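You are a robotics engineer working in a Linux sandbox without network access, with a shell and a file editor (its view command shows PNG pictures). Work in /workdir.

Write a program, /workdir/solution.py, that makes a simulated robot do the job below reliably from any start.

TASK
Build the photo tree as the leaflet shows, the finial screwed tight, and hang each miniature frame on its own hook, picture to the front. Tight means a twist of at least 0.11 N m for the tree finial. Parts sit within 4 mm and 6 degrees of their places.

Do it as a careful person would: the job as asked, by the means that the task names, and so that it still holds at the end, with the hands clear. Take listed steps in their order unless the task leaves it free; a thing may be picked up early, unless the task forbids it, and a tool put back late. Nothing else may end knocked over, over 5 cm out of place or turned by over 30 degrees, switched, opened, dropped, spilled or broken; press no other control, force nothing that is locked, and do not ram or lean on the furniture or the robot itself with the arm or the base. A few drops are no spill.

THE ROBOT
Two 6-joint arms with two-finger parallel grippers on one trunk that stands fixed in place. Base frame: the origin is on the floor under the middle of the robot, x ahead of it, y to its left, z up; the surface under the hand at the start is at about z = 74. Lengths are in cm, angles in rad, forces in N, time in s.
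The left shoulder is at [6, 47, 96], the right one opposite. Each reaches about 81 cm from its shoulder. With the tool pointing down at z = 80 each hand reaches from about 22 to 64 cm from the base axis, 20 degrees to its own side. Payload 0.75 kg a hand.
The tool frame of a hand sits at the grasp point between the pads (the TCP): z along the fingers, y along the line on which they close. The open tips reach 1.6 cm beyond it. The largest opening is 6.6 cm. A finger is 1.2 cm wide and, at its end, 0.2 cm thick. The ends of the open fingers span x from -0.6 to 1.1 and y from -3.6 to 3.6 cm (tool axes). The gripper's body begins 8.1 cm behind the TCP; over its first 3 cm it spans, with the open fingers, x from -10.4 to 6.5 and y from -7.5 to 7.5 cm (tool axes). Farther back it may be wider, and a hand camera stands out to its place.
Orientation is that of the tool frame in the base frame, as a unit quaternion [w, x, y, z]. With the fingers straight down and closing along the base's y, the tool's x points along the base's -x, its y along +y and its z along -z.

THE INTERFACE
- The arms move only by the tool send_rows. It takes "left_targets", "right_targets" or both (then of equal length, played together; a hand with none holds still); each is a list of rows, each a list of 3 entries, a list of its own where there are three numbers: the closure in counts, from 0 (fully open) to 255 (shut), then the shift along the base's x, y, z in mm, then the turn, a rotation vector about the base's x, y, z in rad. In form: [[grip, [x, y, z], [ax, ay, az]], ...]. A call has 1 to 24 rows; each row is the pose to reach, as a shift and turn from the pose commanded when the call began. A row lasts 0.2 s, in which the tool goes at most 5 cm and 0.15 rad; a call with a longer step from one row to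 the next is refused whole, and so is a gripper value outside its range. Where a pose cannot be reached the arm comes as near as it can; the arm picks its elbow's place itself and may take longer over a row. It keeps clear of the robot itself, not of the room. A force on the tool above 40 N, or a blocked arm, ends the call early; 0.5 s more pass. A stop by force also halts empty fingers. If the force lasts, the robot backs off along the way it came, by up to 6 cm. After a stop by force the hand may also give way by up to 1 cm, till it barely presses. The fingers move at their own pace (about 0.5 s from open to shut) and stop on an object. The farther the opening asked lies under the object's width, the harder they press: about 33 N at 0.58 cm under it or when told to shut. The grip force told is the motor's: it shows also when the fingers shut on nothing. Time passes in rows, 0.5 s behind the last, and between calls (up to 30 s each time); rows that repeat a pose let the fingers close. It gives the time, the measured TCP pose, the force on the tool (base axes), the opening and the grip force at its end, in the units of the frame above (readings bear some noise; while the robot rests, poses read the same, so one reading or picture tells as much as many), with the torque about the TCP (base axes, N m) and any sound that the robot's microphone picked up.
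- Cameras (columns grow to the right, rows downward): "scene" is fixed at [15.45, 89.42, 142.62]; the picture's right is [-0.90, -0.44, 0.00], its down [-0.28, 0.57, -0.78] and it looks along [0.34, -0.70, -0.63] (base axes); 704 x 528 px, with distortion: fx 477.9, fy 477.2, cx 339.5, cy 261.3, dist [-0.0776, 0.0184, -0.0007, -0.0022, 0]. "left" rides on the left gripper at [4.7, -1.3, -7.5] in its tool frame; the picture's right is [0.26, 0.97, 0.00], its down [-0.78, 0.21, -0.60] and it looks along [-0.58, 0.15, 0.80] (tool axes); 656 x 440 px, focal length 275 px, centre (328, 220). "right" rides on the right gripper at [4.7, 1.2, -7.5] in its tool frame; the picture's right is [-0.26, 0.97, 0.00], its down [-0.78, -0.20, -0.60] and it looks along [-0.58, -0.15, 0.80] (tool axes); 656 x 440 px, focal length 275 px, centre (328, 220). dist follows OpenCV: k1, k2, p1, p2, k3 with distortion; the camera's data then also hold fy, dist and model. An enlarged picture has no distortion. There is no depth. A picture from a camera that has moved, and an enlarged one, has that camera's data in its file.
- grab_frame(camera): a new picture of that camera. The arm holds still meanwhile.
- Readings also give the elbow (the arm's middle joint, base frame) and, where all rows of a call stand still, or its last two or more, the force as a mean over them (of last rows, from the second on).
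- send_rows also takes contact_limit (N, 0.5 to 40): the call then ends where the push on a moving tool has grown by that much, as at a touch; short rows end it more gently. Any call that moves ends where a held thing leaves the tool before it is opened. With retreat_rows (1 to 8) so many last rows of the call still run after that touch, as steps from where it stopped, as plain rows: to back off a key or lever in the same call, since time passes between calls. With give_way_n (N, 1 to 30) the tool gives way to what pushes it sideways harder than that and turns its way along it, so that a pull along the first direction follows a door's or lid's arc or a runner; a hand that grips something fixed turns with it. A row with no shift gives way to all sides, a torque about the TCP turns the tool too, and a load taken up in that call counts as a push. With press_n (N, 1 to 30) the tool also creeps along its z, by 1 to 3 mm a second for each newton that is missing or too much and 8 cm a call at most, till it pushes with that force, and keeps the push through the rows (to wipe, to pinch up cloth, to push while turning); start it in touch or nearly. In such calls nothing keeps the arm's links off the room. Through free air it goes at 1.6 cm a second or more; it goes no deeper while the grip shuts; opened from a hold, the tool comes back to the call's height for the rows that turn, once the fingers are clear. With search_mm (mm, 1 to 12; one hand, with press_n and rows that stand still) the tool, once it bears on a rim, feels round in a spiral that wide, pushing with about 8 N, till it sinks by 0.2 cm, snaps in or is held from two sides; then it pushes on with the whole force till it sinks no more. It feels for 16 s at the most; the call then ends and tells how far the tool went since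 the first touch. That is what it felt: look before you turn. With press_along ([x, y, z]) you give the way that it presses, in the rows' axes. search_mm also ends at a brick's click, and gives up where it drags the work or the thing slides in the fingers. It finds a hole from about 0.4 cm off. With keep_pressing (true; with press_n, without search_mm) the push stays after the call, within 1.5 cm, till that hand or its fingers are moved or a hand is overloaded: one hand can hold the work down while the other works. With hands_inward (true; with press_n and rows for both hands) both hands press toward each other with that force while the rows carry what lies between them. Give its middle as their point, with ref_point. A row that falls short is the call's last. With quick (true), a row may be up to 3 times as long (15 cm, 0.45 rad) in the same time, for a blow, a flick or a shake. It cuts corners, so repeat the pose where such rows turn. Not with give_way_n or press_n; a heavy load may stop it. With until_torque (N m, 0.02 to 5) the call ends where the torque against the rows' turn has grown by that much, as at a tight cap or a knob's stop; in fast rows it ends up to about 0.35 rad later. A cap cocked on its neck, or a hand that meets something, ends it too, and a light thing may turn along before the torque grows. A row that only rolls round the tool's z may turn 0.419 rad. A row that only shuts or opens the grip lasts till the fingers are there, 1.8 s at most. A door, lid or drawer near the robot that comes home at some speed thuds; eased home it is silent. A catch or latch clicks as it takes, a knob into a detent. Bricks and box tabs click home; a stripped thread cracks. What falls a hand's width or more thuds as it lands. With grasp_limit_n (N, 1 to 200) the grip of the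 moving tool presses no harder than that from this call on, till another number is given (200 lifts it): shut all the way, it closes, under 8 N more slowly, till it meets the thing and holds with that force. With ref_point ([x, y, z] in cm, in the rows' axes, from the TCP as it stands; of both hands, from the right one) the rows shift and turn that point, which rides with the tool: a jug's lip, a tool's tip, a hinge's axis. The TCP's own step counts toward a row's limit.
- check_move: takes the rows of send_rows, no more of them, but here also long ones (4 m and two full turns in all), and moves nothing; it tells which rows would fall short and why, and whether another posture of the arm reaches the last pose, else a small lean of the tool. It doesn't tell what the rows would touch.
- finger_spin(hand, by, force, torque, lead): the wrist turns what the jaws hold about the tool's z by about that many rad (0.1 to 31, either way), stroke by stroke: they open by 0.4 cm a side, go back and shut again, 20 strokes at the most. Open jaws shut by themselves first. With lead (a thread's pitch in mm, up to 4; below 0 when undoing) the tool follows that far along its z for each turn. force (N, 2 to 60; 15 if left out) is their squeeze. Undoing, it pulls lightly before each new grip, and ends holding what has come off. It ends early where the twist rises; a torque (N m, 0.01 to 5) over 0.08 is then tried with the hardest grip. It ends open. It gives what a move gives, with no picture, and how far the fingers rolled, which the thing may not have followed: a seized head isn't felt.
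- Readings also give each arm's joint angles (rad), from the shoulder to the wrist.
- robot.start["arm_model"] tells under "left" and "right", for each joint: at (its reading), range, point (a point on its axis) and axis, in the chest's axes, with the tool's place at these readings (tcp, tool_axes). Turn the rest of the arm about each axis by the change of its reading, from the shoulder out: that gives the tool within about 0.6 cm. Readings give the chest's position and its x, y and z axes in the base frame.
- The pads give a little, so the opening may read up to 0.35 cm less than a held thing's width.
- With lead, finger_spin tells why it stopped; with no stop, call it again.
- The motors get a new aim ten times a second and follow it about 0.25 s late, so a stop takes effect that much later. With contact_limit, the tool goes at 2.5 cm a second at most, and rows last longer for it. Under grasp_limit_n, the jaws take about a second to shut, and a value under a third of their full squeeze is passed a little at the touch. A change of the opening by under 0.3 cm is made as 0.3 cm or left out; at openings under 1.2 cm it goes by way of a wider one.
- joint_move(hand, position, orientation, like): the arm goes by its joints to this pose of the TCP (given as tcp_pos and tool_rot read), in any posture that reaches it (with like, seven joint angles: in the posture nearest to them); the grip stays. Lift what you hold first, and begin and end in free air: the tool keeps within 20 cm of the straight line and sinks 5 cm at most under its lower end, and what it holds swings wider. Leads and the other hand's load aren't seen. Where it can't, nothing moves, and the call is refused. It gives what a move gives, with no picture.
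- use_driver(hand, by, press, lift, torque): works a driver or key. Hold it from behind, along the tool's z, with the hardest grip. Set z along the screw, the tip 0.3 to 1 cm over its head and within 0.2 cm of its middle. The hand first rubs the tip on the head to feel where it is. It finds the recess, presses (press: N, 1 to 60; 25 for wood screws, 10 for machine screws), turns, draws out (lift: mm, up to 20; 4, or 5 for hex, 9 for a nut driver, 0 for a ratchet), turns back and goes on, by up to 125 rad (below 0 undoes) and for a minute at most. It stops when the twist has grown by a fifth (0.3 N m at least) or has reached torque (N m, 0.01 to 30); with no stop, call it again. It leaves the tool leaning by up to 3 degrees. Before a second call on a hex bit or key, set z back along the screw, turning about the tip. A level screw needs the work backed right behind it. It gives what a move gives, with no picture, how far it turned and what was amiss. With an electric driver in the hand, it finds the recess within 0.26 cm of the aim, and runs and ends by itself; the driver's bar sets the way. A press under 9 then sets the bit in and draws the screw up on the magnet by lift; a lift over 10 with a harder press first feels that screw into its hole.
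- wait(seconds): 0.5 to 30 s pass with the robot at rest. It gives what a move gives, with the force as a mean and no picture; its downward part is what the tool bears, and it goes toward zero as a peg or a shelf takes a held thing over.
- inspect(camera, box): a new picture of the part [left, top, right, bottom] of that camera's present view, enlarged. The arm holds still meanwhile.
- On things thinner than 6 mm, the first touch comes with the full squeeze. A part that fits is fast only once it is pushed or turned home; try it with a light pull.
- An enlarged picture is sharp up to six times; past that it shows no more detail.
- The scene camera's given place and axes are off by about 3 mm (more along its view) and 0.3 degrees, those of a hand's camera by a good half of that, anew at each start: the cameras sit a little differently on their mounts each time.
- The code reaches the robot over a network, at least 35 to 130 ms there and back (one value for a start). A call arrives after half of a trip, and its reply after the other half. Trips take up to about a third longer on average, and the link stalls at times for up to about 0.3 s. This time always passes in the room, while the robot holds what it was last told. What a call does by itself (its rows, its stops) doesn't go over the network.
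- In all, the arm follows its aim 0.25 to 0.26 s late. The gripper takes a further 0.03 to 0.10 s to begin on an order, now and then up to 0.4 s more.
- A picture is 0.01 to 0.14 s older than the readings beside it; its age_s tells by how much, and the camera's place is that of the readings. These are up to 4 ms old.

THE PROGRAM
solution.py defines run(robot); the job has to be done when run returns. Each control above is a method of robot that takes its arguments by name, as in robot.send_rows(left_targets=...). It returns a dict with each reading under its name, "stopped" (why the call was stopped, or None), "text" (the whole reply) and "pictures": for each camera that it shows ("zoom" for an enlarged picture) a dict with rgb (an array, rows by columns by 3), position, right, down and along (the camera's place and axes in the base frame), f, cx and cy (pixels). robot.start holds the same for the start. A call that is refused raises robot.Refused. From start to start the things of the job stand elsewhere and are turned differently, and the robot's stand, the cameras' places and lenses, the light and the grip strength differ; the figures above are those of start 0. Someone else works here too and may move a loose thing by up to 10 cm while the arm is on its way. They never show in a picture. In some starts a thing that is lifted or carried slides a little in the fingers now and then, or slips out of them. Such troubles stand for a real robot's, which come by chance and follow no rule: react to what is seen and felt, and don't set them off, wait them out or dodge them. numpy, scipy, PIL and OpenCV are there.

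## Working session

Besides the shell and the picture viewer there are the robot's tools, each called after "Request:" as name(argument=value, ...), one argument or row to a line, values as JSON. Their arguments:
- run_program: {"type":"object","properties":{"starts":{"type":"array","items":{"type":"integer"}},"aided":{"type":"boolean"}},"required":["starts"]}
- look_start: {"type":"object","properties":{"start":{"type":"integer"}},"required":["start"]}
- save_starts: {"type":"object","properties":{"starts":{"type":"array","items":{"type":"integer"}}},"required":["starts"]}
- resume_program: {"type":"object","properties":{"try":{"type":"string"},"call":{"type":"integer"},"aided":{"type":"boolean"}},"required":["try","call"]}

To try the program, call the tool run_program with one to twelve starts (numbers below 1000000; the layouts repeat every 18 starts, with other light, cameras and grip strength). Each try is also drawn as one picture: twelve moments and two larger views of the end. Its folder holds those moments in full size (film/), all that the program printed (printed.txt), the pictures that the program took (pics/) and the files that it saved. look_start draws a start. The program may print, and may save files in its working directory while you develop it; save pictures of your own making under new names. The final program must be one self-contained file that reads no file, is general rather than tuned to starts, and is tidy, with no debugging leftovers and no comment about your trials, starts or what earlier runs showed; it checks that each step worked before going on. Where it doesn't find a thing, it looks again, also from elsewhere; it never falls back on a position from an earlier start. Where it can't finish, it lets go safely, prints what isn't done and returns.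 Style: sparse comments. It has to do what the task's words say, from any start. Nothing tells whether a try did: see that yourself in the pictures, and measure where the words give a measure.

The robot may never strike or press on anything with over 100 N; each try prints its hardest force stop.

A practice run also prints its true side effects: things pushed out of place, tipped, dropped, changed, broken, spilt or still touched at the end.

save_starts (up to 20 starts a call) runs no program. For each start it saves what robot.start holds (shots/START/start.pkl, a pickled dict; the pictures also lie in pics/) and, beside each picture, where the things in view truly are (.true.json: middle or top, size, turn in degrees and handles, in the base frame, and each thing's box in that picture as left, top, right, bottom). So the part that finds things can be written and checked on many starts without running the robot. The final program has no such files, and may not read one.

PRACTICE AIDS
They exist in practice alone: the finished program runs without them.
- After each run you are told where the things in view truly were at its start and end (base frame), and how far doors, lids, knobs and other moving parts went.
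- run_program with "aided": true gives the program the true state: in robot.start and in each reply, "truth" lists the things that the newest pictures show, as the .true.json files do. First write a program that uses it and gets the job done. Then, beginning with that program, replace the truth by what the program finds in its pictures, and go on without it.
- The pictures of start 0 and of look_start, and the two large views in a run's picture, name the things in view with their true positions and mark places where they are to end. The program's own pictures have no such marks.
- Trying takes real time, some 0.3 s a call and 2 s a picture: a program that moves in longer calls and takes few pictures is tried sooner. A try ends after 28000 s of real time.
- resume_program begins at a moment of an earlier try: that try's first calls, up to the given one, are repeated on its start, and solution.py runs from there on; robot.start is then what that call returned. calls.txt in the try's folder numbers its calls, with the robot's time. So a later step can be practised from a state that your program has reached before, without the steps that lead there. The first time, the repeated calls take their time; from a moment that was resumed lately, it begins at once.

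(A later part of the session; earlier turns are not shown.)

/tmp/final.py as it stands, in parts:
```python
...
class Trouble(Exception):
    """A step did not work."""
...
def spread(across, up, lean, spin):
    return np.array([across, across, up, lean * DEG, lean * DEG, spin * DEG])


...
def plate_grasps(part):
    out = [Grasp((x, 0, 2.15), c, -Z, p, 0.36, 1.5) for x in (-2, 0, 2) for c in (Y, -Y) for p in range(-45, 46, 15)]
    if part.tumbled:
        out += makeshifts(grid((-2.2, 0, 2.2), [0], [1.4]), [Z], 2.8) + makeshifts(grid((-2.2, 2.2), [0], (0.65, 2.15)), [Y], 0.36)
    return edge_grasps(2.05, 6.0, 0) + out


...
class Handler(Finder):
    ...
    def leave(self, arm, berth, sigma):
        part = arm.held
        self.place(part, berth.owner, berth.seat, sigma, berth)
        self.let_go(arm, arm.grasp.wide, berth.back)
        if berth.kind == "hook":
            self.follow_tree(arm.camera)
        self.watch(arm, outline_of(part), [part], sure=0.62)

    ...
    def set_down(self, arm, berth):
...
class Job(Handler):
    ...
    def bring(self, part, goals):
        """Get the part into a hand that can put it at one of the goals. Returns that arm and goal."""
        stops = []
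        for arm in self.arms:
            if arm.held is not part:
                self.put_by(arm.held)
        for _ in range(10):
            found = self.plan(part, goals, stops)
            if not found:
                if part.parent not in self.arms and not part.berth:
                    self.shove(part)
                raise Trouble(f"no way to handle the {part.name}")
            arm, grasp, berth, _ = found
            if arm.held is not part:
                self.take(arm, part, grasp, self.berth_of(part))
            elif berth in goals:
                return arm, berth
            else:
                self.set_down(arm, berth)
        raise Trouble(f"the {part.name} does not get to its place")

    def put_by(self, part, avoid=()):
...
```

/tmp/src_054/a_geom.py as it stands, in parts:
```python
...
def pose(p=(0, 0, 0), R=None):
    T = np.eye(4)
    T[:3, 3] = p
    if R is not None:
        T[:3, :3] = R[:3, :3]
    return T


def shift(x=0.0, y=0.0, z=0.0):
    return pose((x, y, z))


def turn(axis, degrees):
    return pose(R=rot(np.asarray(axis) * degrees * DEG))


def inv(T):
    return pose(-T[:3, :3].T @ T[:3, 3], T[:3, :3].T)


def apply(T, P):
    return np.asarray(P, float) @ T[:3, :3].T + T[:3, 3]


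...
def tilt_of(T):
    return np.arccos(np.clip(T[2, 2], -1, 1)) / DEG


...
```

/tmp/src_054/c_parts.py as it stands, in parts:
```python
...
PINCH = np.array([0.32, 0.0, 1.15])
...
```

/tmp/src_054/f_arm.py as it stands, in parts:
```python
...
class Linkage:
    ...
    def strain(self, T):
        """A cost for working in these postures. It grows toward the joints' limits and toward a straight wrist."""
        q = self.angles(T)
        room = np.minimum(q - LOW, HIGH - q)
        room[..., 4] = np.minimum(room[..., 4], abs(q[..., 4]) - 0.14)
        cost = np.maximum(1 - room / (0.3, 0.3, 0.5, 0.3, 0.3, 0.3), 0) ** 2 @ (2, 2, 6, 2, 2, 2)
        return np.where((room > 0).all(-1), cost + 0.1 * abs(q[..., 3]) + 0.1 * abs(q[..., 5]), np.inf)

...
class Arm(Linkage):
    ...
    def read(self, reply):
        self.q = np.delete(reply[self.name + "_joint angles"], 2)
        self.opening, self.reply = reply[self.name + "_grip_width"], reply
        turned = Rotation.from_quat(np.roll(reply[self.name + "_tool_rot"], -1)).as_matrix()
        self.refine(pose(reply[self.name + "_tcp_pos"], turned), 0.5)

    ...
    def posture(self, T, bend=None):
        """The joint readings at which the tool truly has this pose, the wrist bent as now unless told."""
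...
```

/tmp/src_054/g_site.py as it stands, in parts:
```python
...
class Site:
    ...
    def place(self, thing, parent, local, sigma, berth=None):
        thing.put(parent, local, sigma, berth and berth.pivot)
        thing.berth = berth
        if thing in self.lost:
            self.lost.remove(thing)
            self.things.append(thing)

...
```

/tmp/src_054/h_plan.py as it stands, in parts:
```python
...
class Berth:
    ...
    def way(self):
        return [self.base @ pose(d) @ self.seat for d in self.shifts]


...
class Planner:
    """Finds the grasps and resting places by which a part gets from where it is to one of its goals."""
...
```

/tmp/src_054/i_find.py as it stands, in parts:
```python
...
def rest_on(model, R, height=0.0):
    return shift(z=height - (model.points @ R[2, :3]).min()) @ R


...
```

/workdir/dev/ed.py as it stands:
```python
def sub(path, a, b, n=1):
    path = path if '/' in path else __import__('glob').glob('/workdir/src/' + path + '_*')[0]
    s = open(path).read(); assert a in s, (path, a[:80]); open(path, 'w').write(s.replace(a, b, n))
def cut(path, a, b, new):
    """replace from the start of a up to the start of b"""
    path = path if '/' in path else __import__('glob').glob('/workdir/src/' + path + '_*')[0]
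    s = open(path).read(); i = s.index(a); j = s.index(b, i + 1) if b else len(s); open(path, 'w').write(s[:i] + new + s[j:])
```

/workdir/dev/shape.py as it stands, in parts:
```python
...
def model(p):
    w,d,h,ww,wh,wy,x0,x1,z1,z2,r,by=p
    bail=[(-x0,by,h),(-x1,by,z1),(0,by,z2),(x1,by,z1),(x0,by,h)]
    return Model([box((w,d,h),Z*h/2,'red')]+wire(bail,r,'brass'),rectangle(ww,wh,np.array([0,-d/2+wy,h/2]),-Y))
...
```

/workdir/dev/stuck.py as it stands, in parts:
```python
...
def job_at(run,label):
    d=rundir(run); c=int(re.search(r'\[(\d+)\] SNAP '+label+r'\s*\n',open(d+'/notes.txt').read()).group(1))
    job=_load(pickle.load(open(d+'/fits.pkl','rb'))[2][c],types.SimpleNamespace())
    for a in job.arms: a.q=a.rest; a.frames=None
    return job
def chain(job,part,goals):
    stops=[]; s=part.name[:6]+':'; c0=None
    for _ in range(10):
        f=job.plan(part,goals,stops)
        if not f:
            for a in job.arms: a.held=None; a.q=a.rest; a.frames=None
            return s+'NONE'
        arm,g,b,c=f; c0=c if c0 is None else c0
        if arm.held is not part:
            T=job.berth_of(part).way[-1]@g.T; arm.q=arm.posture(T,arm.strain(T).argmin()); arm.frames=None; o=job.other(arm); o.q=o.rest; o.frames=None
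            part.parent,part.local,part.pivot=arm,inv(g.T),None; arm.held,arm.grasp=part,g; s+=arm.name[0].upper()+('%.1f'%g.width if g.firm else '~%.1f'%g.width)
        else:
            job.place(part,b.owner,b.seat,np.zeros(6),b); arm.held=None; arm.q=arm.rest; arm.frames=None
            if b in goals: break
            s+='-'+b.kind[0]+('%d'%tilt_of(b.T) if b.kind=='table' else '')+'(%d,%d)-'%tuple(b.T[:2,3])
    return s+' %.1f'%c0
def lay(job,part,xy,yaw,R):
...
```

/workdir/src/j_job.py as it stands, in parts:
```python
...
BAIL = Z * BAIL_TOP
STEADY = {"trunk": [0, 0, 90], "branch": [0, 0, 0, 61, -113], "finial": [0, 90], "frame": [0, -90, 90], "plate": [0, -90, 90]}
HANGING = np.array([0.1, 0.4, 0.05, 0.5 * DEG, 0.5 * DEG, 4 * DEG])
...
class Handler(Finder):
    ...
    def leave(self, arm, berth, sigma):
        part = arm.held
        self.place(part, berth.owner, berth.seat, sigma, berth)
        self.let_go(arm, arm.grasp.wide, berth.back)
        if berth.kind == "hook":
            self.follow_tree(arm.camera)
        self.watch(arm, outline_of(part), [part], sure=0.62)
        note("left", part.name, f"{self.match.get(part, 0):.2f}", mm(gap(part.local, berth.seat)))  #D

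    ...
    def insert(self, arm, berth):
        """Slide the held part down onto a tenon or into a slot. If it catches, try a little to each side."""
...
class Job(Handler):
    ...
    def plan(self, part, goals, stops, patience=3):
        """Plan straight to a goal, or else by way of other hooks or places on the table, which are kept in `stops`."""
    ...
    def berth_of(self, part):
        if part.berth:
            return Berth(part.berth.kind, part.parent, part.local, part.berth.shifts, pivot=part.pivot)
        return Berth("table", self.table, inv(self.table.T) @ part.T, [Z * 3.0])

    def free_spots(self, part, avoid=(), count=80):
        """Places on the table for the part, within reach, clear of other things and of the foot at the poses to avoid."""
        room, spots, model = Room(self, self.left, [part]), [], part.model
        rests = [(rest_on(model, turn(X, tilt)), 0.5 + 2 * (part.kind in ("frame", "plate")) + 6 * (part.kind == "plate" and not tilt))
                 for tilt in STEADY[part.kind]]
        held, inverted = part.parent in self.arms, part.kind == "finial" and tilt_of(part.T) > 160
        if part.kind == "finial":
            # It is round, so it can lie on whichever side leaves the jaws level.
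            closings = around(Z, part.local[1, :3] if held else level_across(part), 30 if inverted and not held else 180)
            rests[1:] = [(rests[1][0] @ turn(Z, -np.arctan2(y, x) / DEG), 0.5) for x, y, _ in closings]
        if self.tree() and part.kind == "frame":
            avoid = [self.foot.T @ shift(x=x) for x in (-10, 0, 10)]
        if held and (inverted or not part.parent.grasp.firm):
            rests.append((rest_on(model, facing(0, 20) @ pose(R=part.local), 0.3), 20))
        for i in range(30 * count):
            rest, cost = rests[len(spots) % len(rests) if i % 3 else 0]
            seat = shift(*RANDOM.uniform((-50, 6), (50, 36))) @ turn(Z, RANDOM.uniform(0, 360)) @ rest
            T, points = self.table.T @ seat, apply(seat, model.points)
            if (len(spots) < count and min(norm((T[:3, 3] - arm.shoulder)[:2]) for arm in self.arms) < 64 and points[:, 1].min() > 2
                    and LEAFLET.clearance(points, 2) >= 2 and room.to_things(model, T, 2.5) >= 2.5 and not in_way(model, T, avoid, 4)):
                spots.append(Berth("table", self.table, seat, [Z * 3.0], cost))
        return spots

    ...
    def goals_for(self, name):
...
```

View /tmp/m.png

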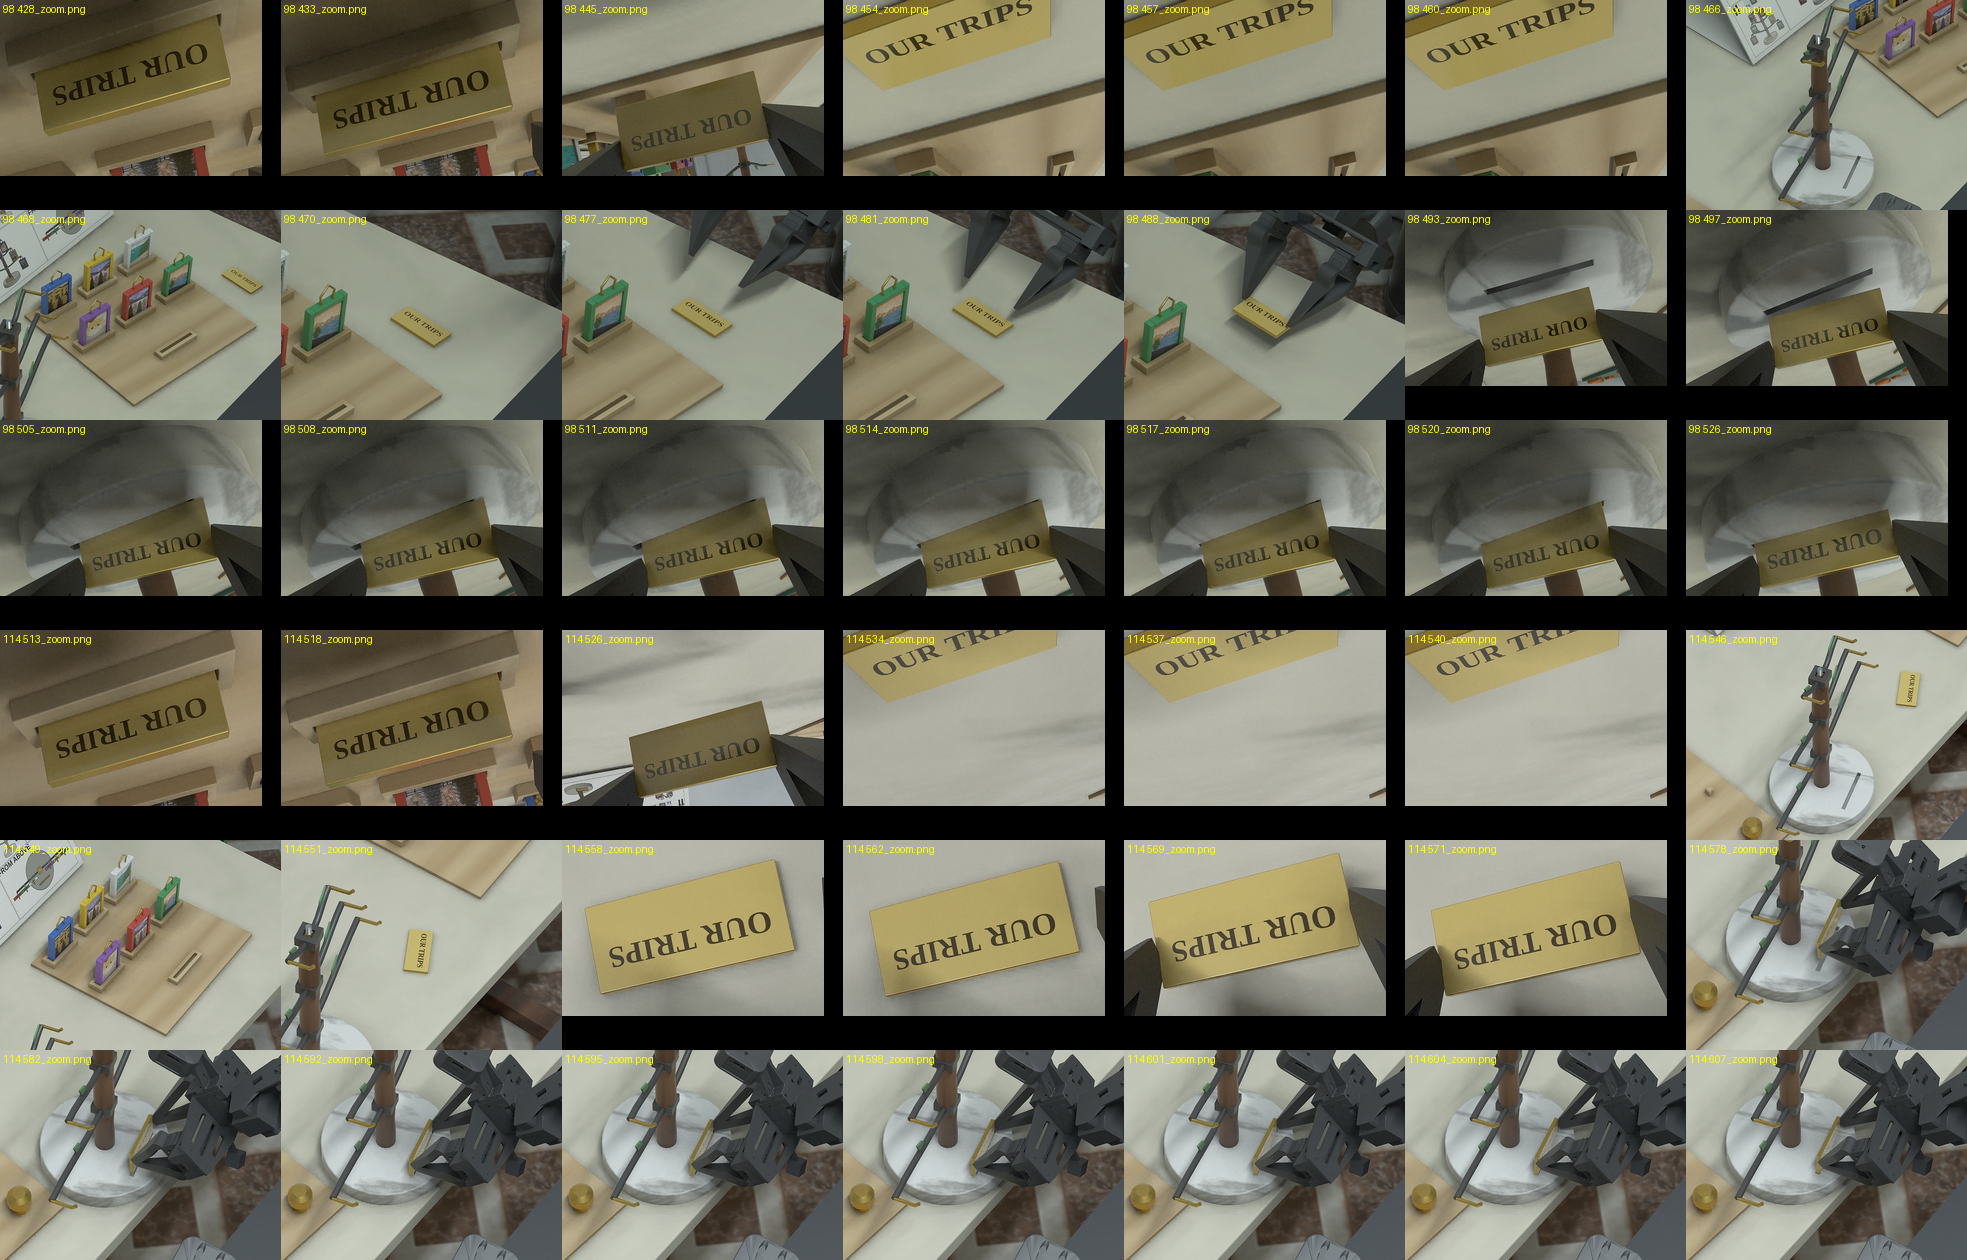

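```bash
cd /workdir; grep -n "^PINCH" src/*.py; cat > /tmp/t5.py <<'E'
exec(open('/workdir/dev/stuck.py').read())
import sys
for run in sys.argv[1:]:
    job=job_at(run,'plate'); p=job.parts['plate']
    t=time.time()
    direct=Planner(job,p).plan(job.berth_of(p),job.goals_for('plate'))
    stops=job.free_spots(p)+job.free_spots(p)
    f=Planner(job,p).plan(job.berth_of(p),job.goals_for('plate'),stops,4)
    g=Planner(job,p); g.plan
    # forbid the direct way to see the regrip
    goal=job.goals_for('plate'); P=Planner(job,p)
    print(run,'direct',direct and round(direct[-1],1),'| with stops',f and (round(f[-1],1),f[2].kind,round(tilt_of(f[2].T))),round(time.time()-t),flush=True)
E
python3 - <<'E'
import sys; sys.path.insert(0,'dev')
from ed import *
sub('j','"plate": [0, -90, 90]}','"plate": [-90, 90, 0]}')
sub('j','''        rests = [(rest_on(model, turn(X, tilt)), 0.5 + 2 * (part.kind in ("frame", "plate")) + 6 * (part.kind == "plate" and not tilt))
                 for tilt in STEADY[part.kind]]
''','''        rests = [(rest_on(model, turn(X, tilt)), 0.5 + 2 * (part.kind == "frame")) for tilt in STEADY[part.kind]]
        if part.kind == "plate":
            # On its edge it topples easily. Flat, it is let go where the fingertips, which reach under it, touch the table.
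            rests = [(shift(z=0.6) @ rest, 4.5) for rest, _ in rests[:2]] + [(rests[2][0], 40)]
''')
sub('j','''        self.place(part, berth.owner, berth.seat, sigma, berth)
        self.let_go''','''        drop = apply(berth.seat, part.model.points)[:, 2].min() * (berth.kind == "table")
        self.place(part, berth.owner, shift(z=-drop) @ berth.seat, sigma, berth)
        self.let_go''')
E
(timeout 100 python3 /tmp/t5.py 046_start54 046_start55 046_start56 046_start58 046_start64 046_start67 046_start69 046_start70 046_start71 046_start75 &
timeout 100 python3 /tmp/t5.py 047_start59 047_start60 047_start61 047_start62 047_start63 047_start65 047_start73 047_start76 047_start84 047_start86; wait)
```

```text
src/c_parts.py:73:PINCH = np.array([0.32, 0.0, 1.15])
047_start59 direct 1.6 | with stops (np.float64(1.6), 'peg', 0) 1
046_start54 direct 1.5 | with stops (np.float64(1.5), 'peg', 0) 1
047_start60 direct 1.9 | with stops (np.float64(1.9), 'peg', 0) 1
046_start55 direct 1.5 | with stops (np.float64(1.5), 'peg', 0) 1
046_start56 direct 2.2 | with stops (np.float64(2.2), 'peg', 0) 1
047_start61 direct 1.6 | with stops (np.float64(1.6), 'peg', 0) 1
047_start62 direct 1.5 | with stops (np.float64(1.5), 'peg', 0) 1
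047_start63 direct 1.5 | with stops (np.float64(1.5), 'peg', 0) 1
047_start65 direct 1.9 | with stops (np.float64(1.9), 'peg', 0) 1
047_start73 direct 1.4 | with stops (np.float64(1.4), 'peg', 0) 1
047_start76 direct 5.8 | with stops (np.float64(5.8), 'peg', 0) 1
047_start84 direct 1.6 | with stops (np.float64(1.6), 'peg', 0) 1
047_start86 direct 1.4 | with stops (np.float64(1.4), 'peg', 0) 1
Traceback (most recent call last):
  File "/tmp/t5.py", line 4, in <module>
    job=job_at(run,'plate'); p=job.parts['plate']
  File "<string>", line 5, in job_at
AttributeError: 'NoneType' object has no attribute 'group'
```

```bash
cd /workdir; cat > /tmp/t6.py <<'E'
exec(open('/workdir/dev/stuck.py').read())
import sys
for run in sys.argv[1:]:
    job=job_at(run,'plate'); p=job.parts['plate']
    goals=job.goals_for('plate')
    arm,g,b,c=Planner(job,p).plan(job.berth_of(p),goals)
    home=(p.parent,p.local,p.berth); G=g.T.copy()
    T=job.berth_of(p).way[-1]@G; q=arm.posture(T,arm.strain(T).argmin())
    pitch=round(np.degrees(np.arctan2(G[1,2],-G[2,2])))
    out=[]
    for d in (-12,-8,-4,0,4,8,12):
        arm.q=q; arm.frames=None
        pin=apply(G,PINCH)
        p.parent,p.local,p.pivot=arm,inv(G)@pose(pin)@turn(X,d)@pose(-pin),None; arm.held,arm.grasp=p,g
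        f=Planner(job,p,arm).plan(None,goals)
        s='%d:'%d+('%.1f'%f[-1] if f else 'x')
        if not f or f[-1]>8: s+='['+chain(job,p,goals)[6:]+']'
        out.append(s)
    print(run,arm.name,'pitch',pitch,'w',g.width,out,flush=True)
E
(timeout 100 python3 /tmp/t6.py 046_start54 046_start55 046_start56 046_start64 046_start67 &
timeout 100 python3 /tmp/t6.py 047_start59 047_start60 047_start62 047_start76 047_start84 ; wait); grep -h "in hand plate" runs/04[67]*/notes.txt
```

```text
046_start54 right pitch 48 w 6.0 ['-12:x[-t89(47,-42)-R6.0 17.3]', '-8:2.8', '-4:1.7', '0:0.9', '4:0.9', '8:2.4', '12:x[-t0(49,-5)-R6.0 86.5]']
047_start59 right pitch 48 w 6.0 ['-12:x[-t90(33,-47)-R6.0 17.3]', '-8:2.8', '-4:1.3', '0:0.9', '4:0.8', '8:2.3', '12:x[-t0(32,-18)-R6.0 85.7]']
046_start55 right pitch 48 w 6.0 ['-12:x[-t90(30,-7)-R6.0 19.9]', '-8:3.4', '-4:1.7', '0:0.9', '4:0.9', '8:2.4', '12:x[-t0(34,-7)-R6.0 87.1]']
047_start60 right pitch 42 w 6.0 ['-12:x[-t89(41,-16)-R6.0 18.5]', '-8:2.3', '-4:1.5', '0:1.3', '4:3.0', '8:x[-t0(51,-11)-R6.0 85.8]', '12:x[-t0(40,-10)-R6.0 85.9]']
046_start56 right pitch 48 w 6.0 ['-12:x[-t89(33,-55)-R6.0 18.2]', '-8:2.8', '-4:1.5', '0:0.9', '4:0.9', '8:2.3', '12:x[-t0(39,-55)-R6.0 85.6]']
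047_start62 right pitch 48 w 6.0 ['-12:x[-t89(32,-40)-R6.0 19.1]', '-8:x[-t89(28,-40)-R6.0 19.1]', '-4:1.7', '0:0.9', '4:1.0', '8:2.4', '12:x[-t0(40,-42)-R6.0 85.7]']
046_start64 right pitch 48 w 6.0 ['-12:x[-t90(41,-11)-R6.0 18.4]', '-8:2.9', '-4:0.9', '0:0.9', '4:0.9', '8:2.4', '12:x[-t0(33,-10)-R6.0 85.7]']
047_start76 right pitch 42 w 6.0 ['-12:x[-t89(35,-22)-R6.0 20.1]', '-8:1.9', '-4:1.3', '0:1.4', '4:3.0', '8:x[-t0(51,-15)-R6.0 86.0]', '12:x[-t0(57,-18)-R6.0 86.0]']
046_start67 right pitch 48 w 6.0 ['-12:x[-t89(54,-58)-R6.0 18.2]', '-8:x[-t89(37,-58)-R6.0 17.2]', '-4:1.7', '0:0.9', '4:0.9', '8:2.4', '12:x[-t0(59,-16)-R6.0 85.6]']
047_start84 right pitch 48 w 6.0 ['-12:x[-t90(41,-14)-R6.0 17.5]', '-8:1.6', '-4:1.0', '0:1.0', '4:1.2', '8:2.6', '12:x[-t0(50,-9)-R6.0 85.7]']
[369] in hand plate 0.81 [-0.4  0.2 -0.5 -0.7 -2.  -0.4]
[348] in hand plate 0.56 [-0.4 -0.4 -1.3 -0.2 -2.  -0.2]
[384] in hand plate 0.84 [ 0.1  1.1 -0.8 -0.8 -1.5 -0. ]
[399] in hand plate 0.75 [-0.4 -1.1 -0.5  0.4 -1.7  0.3]
[459] in hand plate 0.73 [ 0.3  1.  -1.  -0.9 -2.1 -0.4]
[408] in hand plate 0.79 [ 0.1 -0.4 -0.6  1.9  1.9  0.4]
[373] in hand plate 0.81 [-0.7  1.5 -0.4 -0.5 -1.6 -0.1]
[389] in hand plate 0.48 [ 0.   1.4 -0.9 -0.6 -1.5 -0.3]
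[370] in hand plate 0.85 [ 0.3 -0.1 -1.3 -0.3 -1.2 -0.2]
[465] in hand plate 0.73 [ 0.3  1.1 -0.1  0.7  0.   0.2]
[518] in hand plate 0.80 [-0.  -0.8 -0.9  0.  -0.7 -0.1]
[451] in hand plate 0.84 [-0.7  1.2 -0.2 -1.  -2.5 -0.3]
[388] in hand plate 0.45 [-0.3 -0.2 -1.6 -0.4 -4.5 -0.4]
[392] in hand plate 0.87 [-0.9 -0.3 -0.3  0.4  8.6  0.3]
[390] in hand plate 0.82 [ 0.5 -1.5 -1.1 -0.2 -0.9 -0.3]
[381] in hand plate 0.77 [ 0.8 -0.5 -0.8 -0.3 -1.4 -0.3]
[363] in hand plate 0.85 [-1.1  0.4 -1.2 -0.1 -1.7 -0.1]
[500] in hand plate 0.84 [ 0.2  0.  -0.5  1.8  1.9  0.8]
[397] in hand plate 0.79 [-0.2 -1.7  0.4  0.7  1.8  0.4]
```

```bash
cd /workdir; cp /tmp/src_054/j_job.py src/j_job.py; python3 - <<'E'
import sys; sys.path.insert(0,'dev')
from ed import *
sub('j','''"frame": [0, -90, 90], "plate": [0, -90, 90]}''','''"frame": [0, -90, 90], "plate": [-70, 70]}''')
sub('j','''        rests = [(rest_on(model, turn(X, tilt)), 0.5 + 2 * (part.kind in ("frame", "plate")) + 6 * (part.kind == "plate" and not tilt))
                 for tilt in STEADY[part.kind]]
''','''        rests = [(rest_on(model, turn(X, tilt)), 0.5 + {"frame": 2, "plate": 6}.get(part.kind, 0)) for tilt in STEADY[part.kind]]
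''')
sub('j','''        part = arm.held
        self.place(part, berth.owner, berth.seat, sigma, berth)
        self.let_go''','''        part = arm.held
        if part.kind == "plate" and berth.kind == "table":
            # The fingertips reach under the plate, so it is set down aslant. It settles flat about its lower edge.
            berth = copy.copy(berth)
            berth.seat = berth.seat @ turn(X, np.copysign(90 - tilt_of(berth.seat), berth.seat[2, 1]))
        self.place(part, berth.owner, berth.seat, sigma, berth)
        self.let_go''')
s=open('dev/stuck.py').read()
s=s.replace("            job.place(part,b.owner,b.seat,np.zeros(6),b);","            job.place(part,b.owner,b.seat@turn(X,np.copysign(90-tilt_of(b.seat),b.seat[2,1])*(part.kind=='plate' and b.kind=='table')),np.zeros(6),b); print('z',np.round(apply(part.T,part.model.points)[:,2].min(),2),round(tilt_of(part.T)),end=' ') if 0 else 0;")
open('dev/stuck.py','w').write(s)
E
sed -i 's/for d in (-12,-8,-4,0,4,8,12)/for d in (-25,-12,8,12,18,25)/' /tmp/t6.py
(timeout 60 python3 /tmp/t6.py 046_start54 046_start55 046_start56 046_start64 046_start67 &
timeout 60 python3 /tmp/t6.py 047_start59 047_start60 047_start62 047_start76 047_start84 ; wait)
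```

```text
047_start59 right pitch 48 w 6.0 ['-25:x[-t70(43,-47)-R6.0 20.2]', '-12:x[-t70(31,-7)-R6.0 20.2]', '8:2.3', '12:x[-t70(38,-9)-R6.0 20.8]', '18:x[-t70(38,-8)-R6.0 22.9]', '25:x[NONE]']
046_start54 right pitch 48 w 6.0 ['-25:x[-t70(37,-42)-R6.0 20.3]', '-12:x[-t70(38,-10)-R6.0-t70(39,-42)-R6.0 20.9]', '8:2.4', '12:x[-t70(39,-7)-R6.0 21.0]', '18:x[-t70(36,-41)-R6.0 20.7]', '25:x[NONE]']
047_start60 right pitch 42 w 6.0 ['-25:x[-t70(35,-52)-R6.0 20.4]', '-12:x[-t70(46,-52)-R6.0 20.6]', '8:x[-t70(44,-51)-R6.0 20.9]', '12:x[-t70(36,-51)-R6.0 21.0]', '18:x[NONE]', '25:x[NONE]']
046_start55 right pitch 48 w 6.0 ['-25:x[-t70(33,-3)-R6.0-t70(30,-42)-R6.0 24.5]', '-12:x[-t70(35,-42)-R6.0 20.4]', '8:2.4', '12:x[-t70(41,-42)-R6.0 20.6]', '18:x[-t70(33,-4)-R6.0 22.4]', '25:x[NONE]']
047_start62 right pitch 48 w 6.0 ['-25:x[-t69(37,-42)-R6.0 20.1]', '-12:x[-t69(28,-41)-R6.0 20.1]', '8:2.4', '12:x[-t69(40,-42)-R6.0 20.4]', '18:x[-t69(36,-40)-R6.0 20.6]', '25:x[NONE]']
046_start56 right pitch 48 w 6.0 ['-25:x[-t69(31,-56)-R6.0 20.0]', '-12:x[-t69(36,-57)-R6.0 20.0]', '8:2.3', '12:x[-t69(39,-57)-R6.0 20.3]', '18:x[-t69(33,-56)-R6.0 21.3]', '25:x[NONE]']
047_start76 right pitch 42 w 6.0 ['-25:x[-t69(33,-21)-R6.0 20.4]', '-12:x[-t69(32,-19)-R6.0 20.8]', '8:x[-t70(51,-55)-R6.0 21.1]', '12:x[-t69(30,-22)-R6.0 21.9]', '18:x[NONE]', '25:x[NONE]']
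047_start84 right pitch 48 w 6.0 ['-25:x[-t70(41,-12)-R6.0 20.4]', '-12:x[-t70(42,-8)-R6.0 20.6]', '8:2.6', '12:x[-t70(44,-7)-R6.0 20.9]', '18:x[-t70(40,-14)-R6.0 20.8]', '25:x[NONE]']
046_start64 right pitch 48 w 6.0 ['-25:x[-t70(34,-15)-R6.0 20.1]', '-12:x[-t70(31,-12)-R6.0-t70(31,-12)-R6.0-t70(31,-13)-R6.0 20.4]', '8:2.4', '12:x[-t70(50,-13)-R6.0 20.9]', '18:x[-t69(31,-11)-R6.0 22.2]', '25:x[NONE]']
```

```bash
cd /workdir; python3 - <<'E'
import sys; sys.path.insert(0,'dev')
from ed import *
sub('j','"plate": [-70, 70]}','"plate": [-70, -45, 70]}')
sub('j','''        rests = [(rest_on(model, turn(X, tilt)), 0.5 + {"frame": 2, "plate": 6}.get(part.kind, 0)) for tilt in STEADY[part.kind]]
''','''        rests = [(rest_on(model, turn(X, tilt)), 0.5 + {"frame": 2, "plate": 20 - abs(tilt) / 5}.get(part.kind, 0))
                 for tilt in STEADY[part.kind]]
''')
sub('j','''            else:
                self.set_down(arm, berth)
        raise Trouble(f"the {part.name} does not get''','''            else:
                stops.remove(berth)
                self.set_down(arm, berth)
        raise Trouble(f"the {part.name} does not get''')
s=open('dev/stuck.py').read()
s=s.replace("            if b in goals: break\n","            if b in goals: break\n            stops.remove(b)\n")
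open('dev/stuck.py','w').write(s)
E
sed -i 's/for d in (-25,-12,8,12,18,25)/for d in (-12,12,25)/' /tmp/t6.py
cat > /tmp/t7.py <<'E'
exec(open('/workdir/dev/stuck.py').read())
job=job_at('046_start55','plate'); p=job.parts['plate']; arm=job.right
job.let_go=lambda *a: None; job.watch=lambda *a,**k: None; job.match={}
for b in job.free_spots(p)[:6]:
    arm.held=p; arm.grasp=plate_grasps(p)[0]
    job.leave(arm,b,spread(.3,.1,2,4)); z=apply(p.T,p.model.points)[:,2]
    print(round(tilt_of(b.T)),round(tilt_of(p.T)),z.min().round(2),z.max().round(2),p.T[2,1].round(2),b.T[2,1].round(2))
E
(timeout 40 python3 /tmp/t6.py 046_start54 046_start55 046_start64 &
timeout 40 python3 /tmp/t7.py; timeout 30 python3 /tmp/t6.py 047_start60 047_start76 ; wait); python3 dev/final.py; diff /tmp/solution_054.py solution.py
```

```text
70 90 73.99 74.35 -1.0 -0.94
45 90 73.95 74.31 -1.0 -0.71
70 90 73.99 74.35 1.0 0.94
70 90 73.99 74.35 -1.0 -0.94
45 90 73.95 74.31 -1.0 -0.71
70 90 73.99 74.35 -1.0 -0.94
047_start60 right pitch 42 w 6.0 ['-12:x[-t70(50,-50)-R6.0 20.7]', '12:x[-t70(43,-51)-R6.0 20.9]', '25:x[-t45(38,-52)-R6.0 28.7]']
046_start54 right pitch 48 w 6.0 ['-12:x[-t70(37,-42)-R6.0 20.3]', '12:x[-t70(38,-10)-R6.0-t70(39,-42)-R6.0 23.3]', '25:x[-t44(35,-8)-R6.0 40.4]']
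046_start55 right pitch 48 w 6.0 ['-12:x[-t70(29,-1)-R6.0 20.5]', '12:x[-t70(28,-2)-R6.0 20.8]', '25:x[-t45(40,-7)-R6.0 38.8]']
047_start76 right pitch 42 w 6.0 ['-12:x[-t69(39,-22)-R6.0-t69(30,-21)-R6.0 20.7]', '12:x[-t70(29,-57)-R6.0 21.0]', '25:x[-t44(38,-19)-R6.0 28.7]']
046_start64 right pitch 48 w 6.0 ['-12:x[-t70(32,-12)-R6.0 20.2]', '12:x[-t70(39,-11)-R6.0 20.8]', '25:x[-t45(33,-13)-R6.0 28.8]']
unused local foot_grasps {'part'}
used once run
used once __str__
attrs never read set()
undefined set()
2576 lines, longest 145
1857c1857
< STEADY = {"trunk": [0, 0, 90], "branch": [0, 0, 0, 61, -113], "finial": [0, 90], "frame": [0, -90, 90], "plate": [0, -90, 90]}
---
> STEADY = {"trunk": [0, 0, 90], "branch": [0, 0, 0, 61, -113], "finial": [0, 90], "frame": [0, -90, 90], "plate": [-70, -45, 70]}
2006a2007,2010
>         if part.kind == "plate" and berth.kind == "table":
>             # The fingertips reach under the plate, so it is set down aslant. It settles flat about its lower edge.
>             berth = copy.copy(berth)
>             berth.seat = berth.seat @ turn(X, np.copysign(90 - tilt_of(berth.seat), berth.seat[2, 1]))
2170a2175
>                 stops.remove(berth)
2198c2203
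<         rests = [(rest_on(model, turn(X, tilt)), 0.5 + 2 * (part.kind in ("frame", "plate")) + 6 * (part.kind == "plate" and not tilt))
---
>         rests = [(rest_on(model, turn(X, tilt)), 0.5 + {"frame": 2, "plate": 20 - abs(tilt) / 5}.get(part.kind, 0))
```

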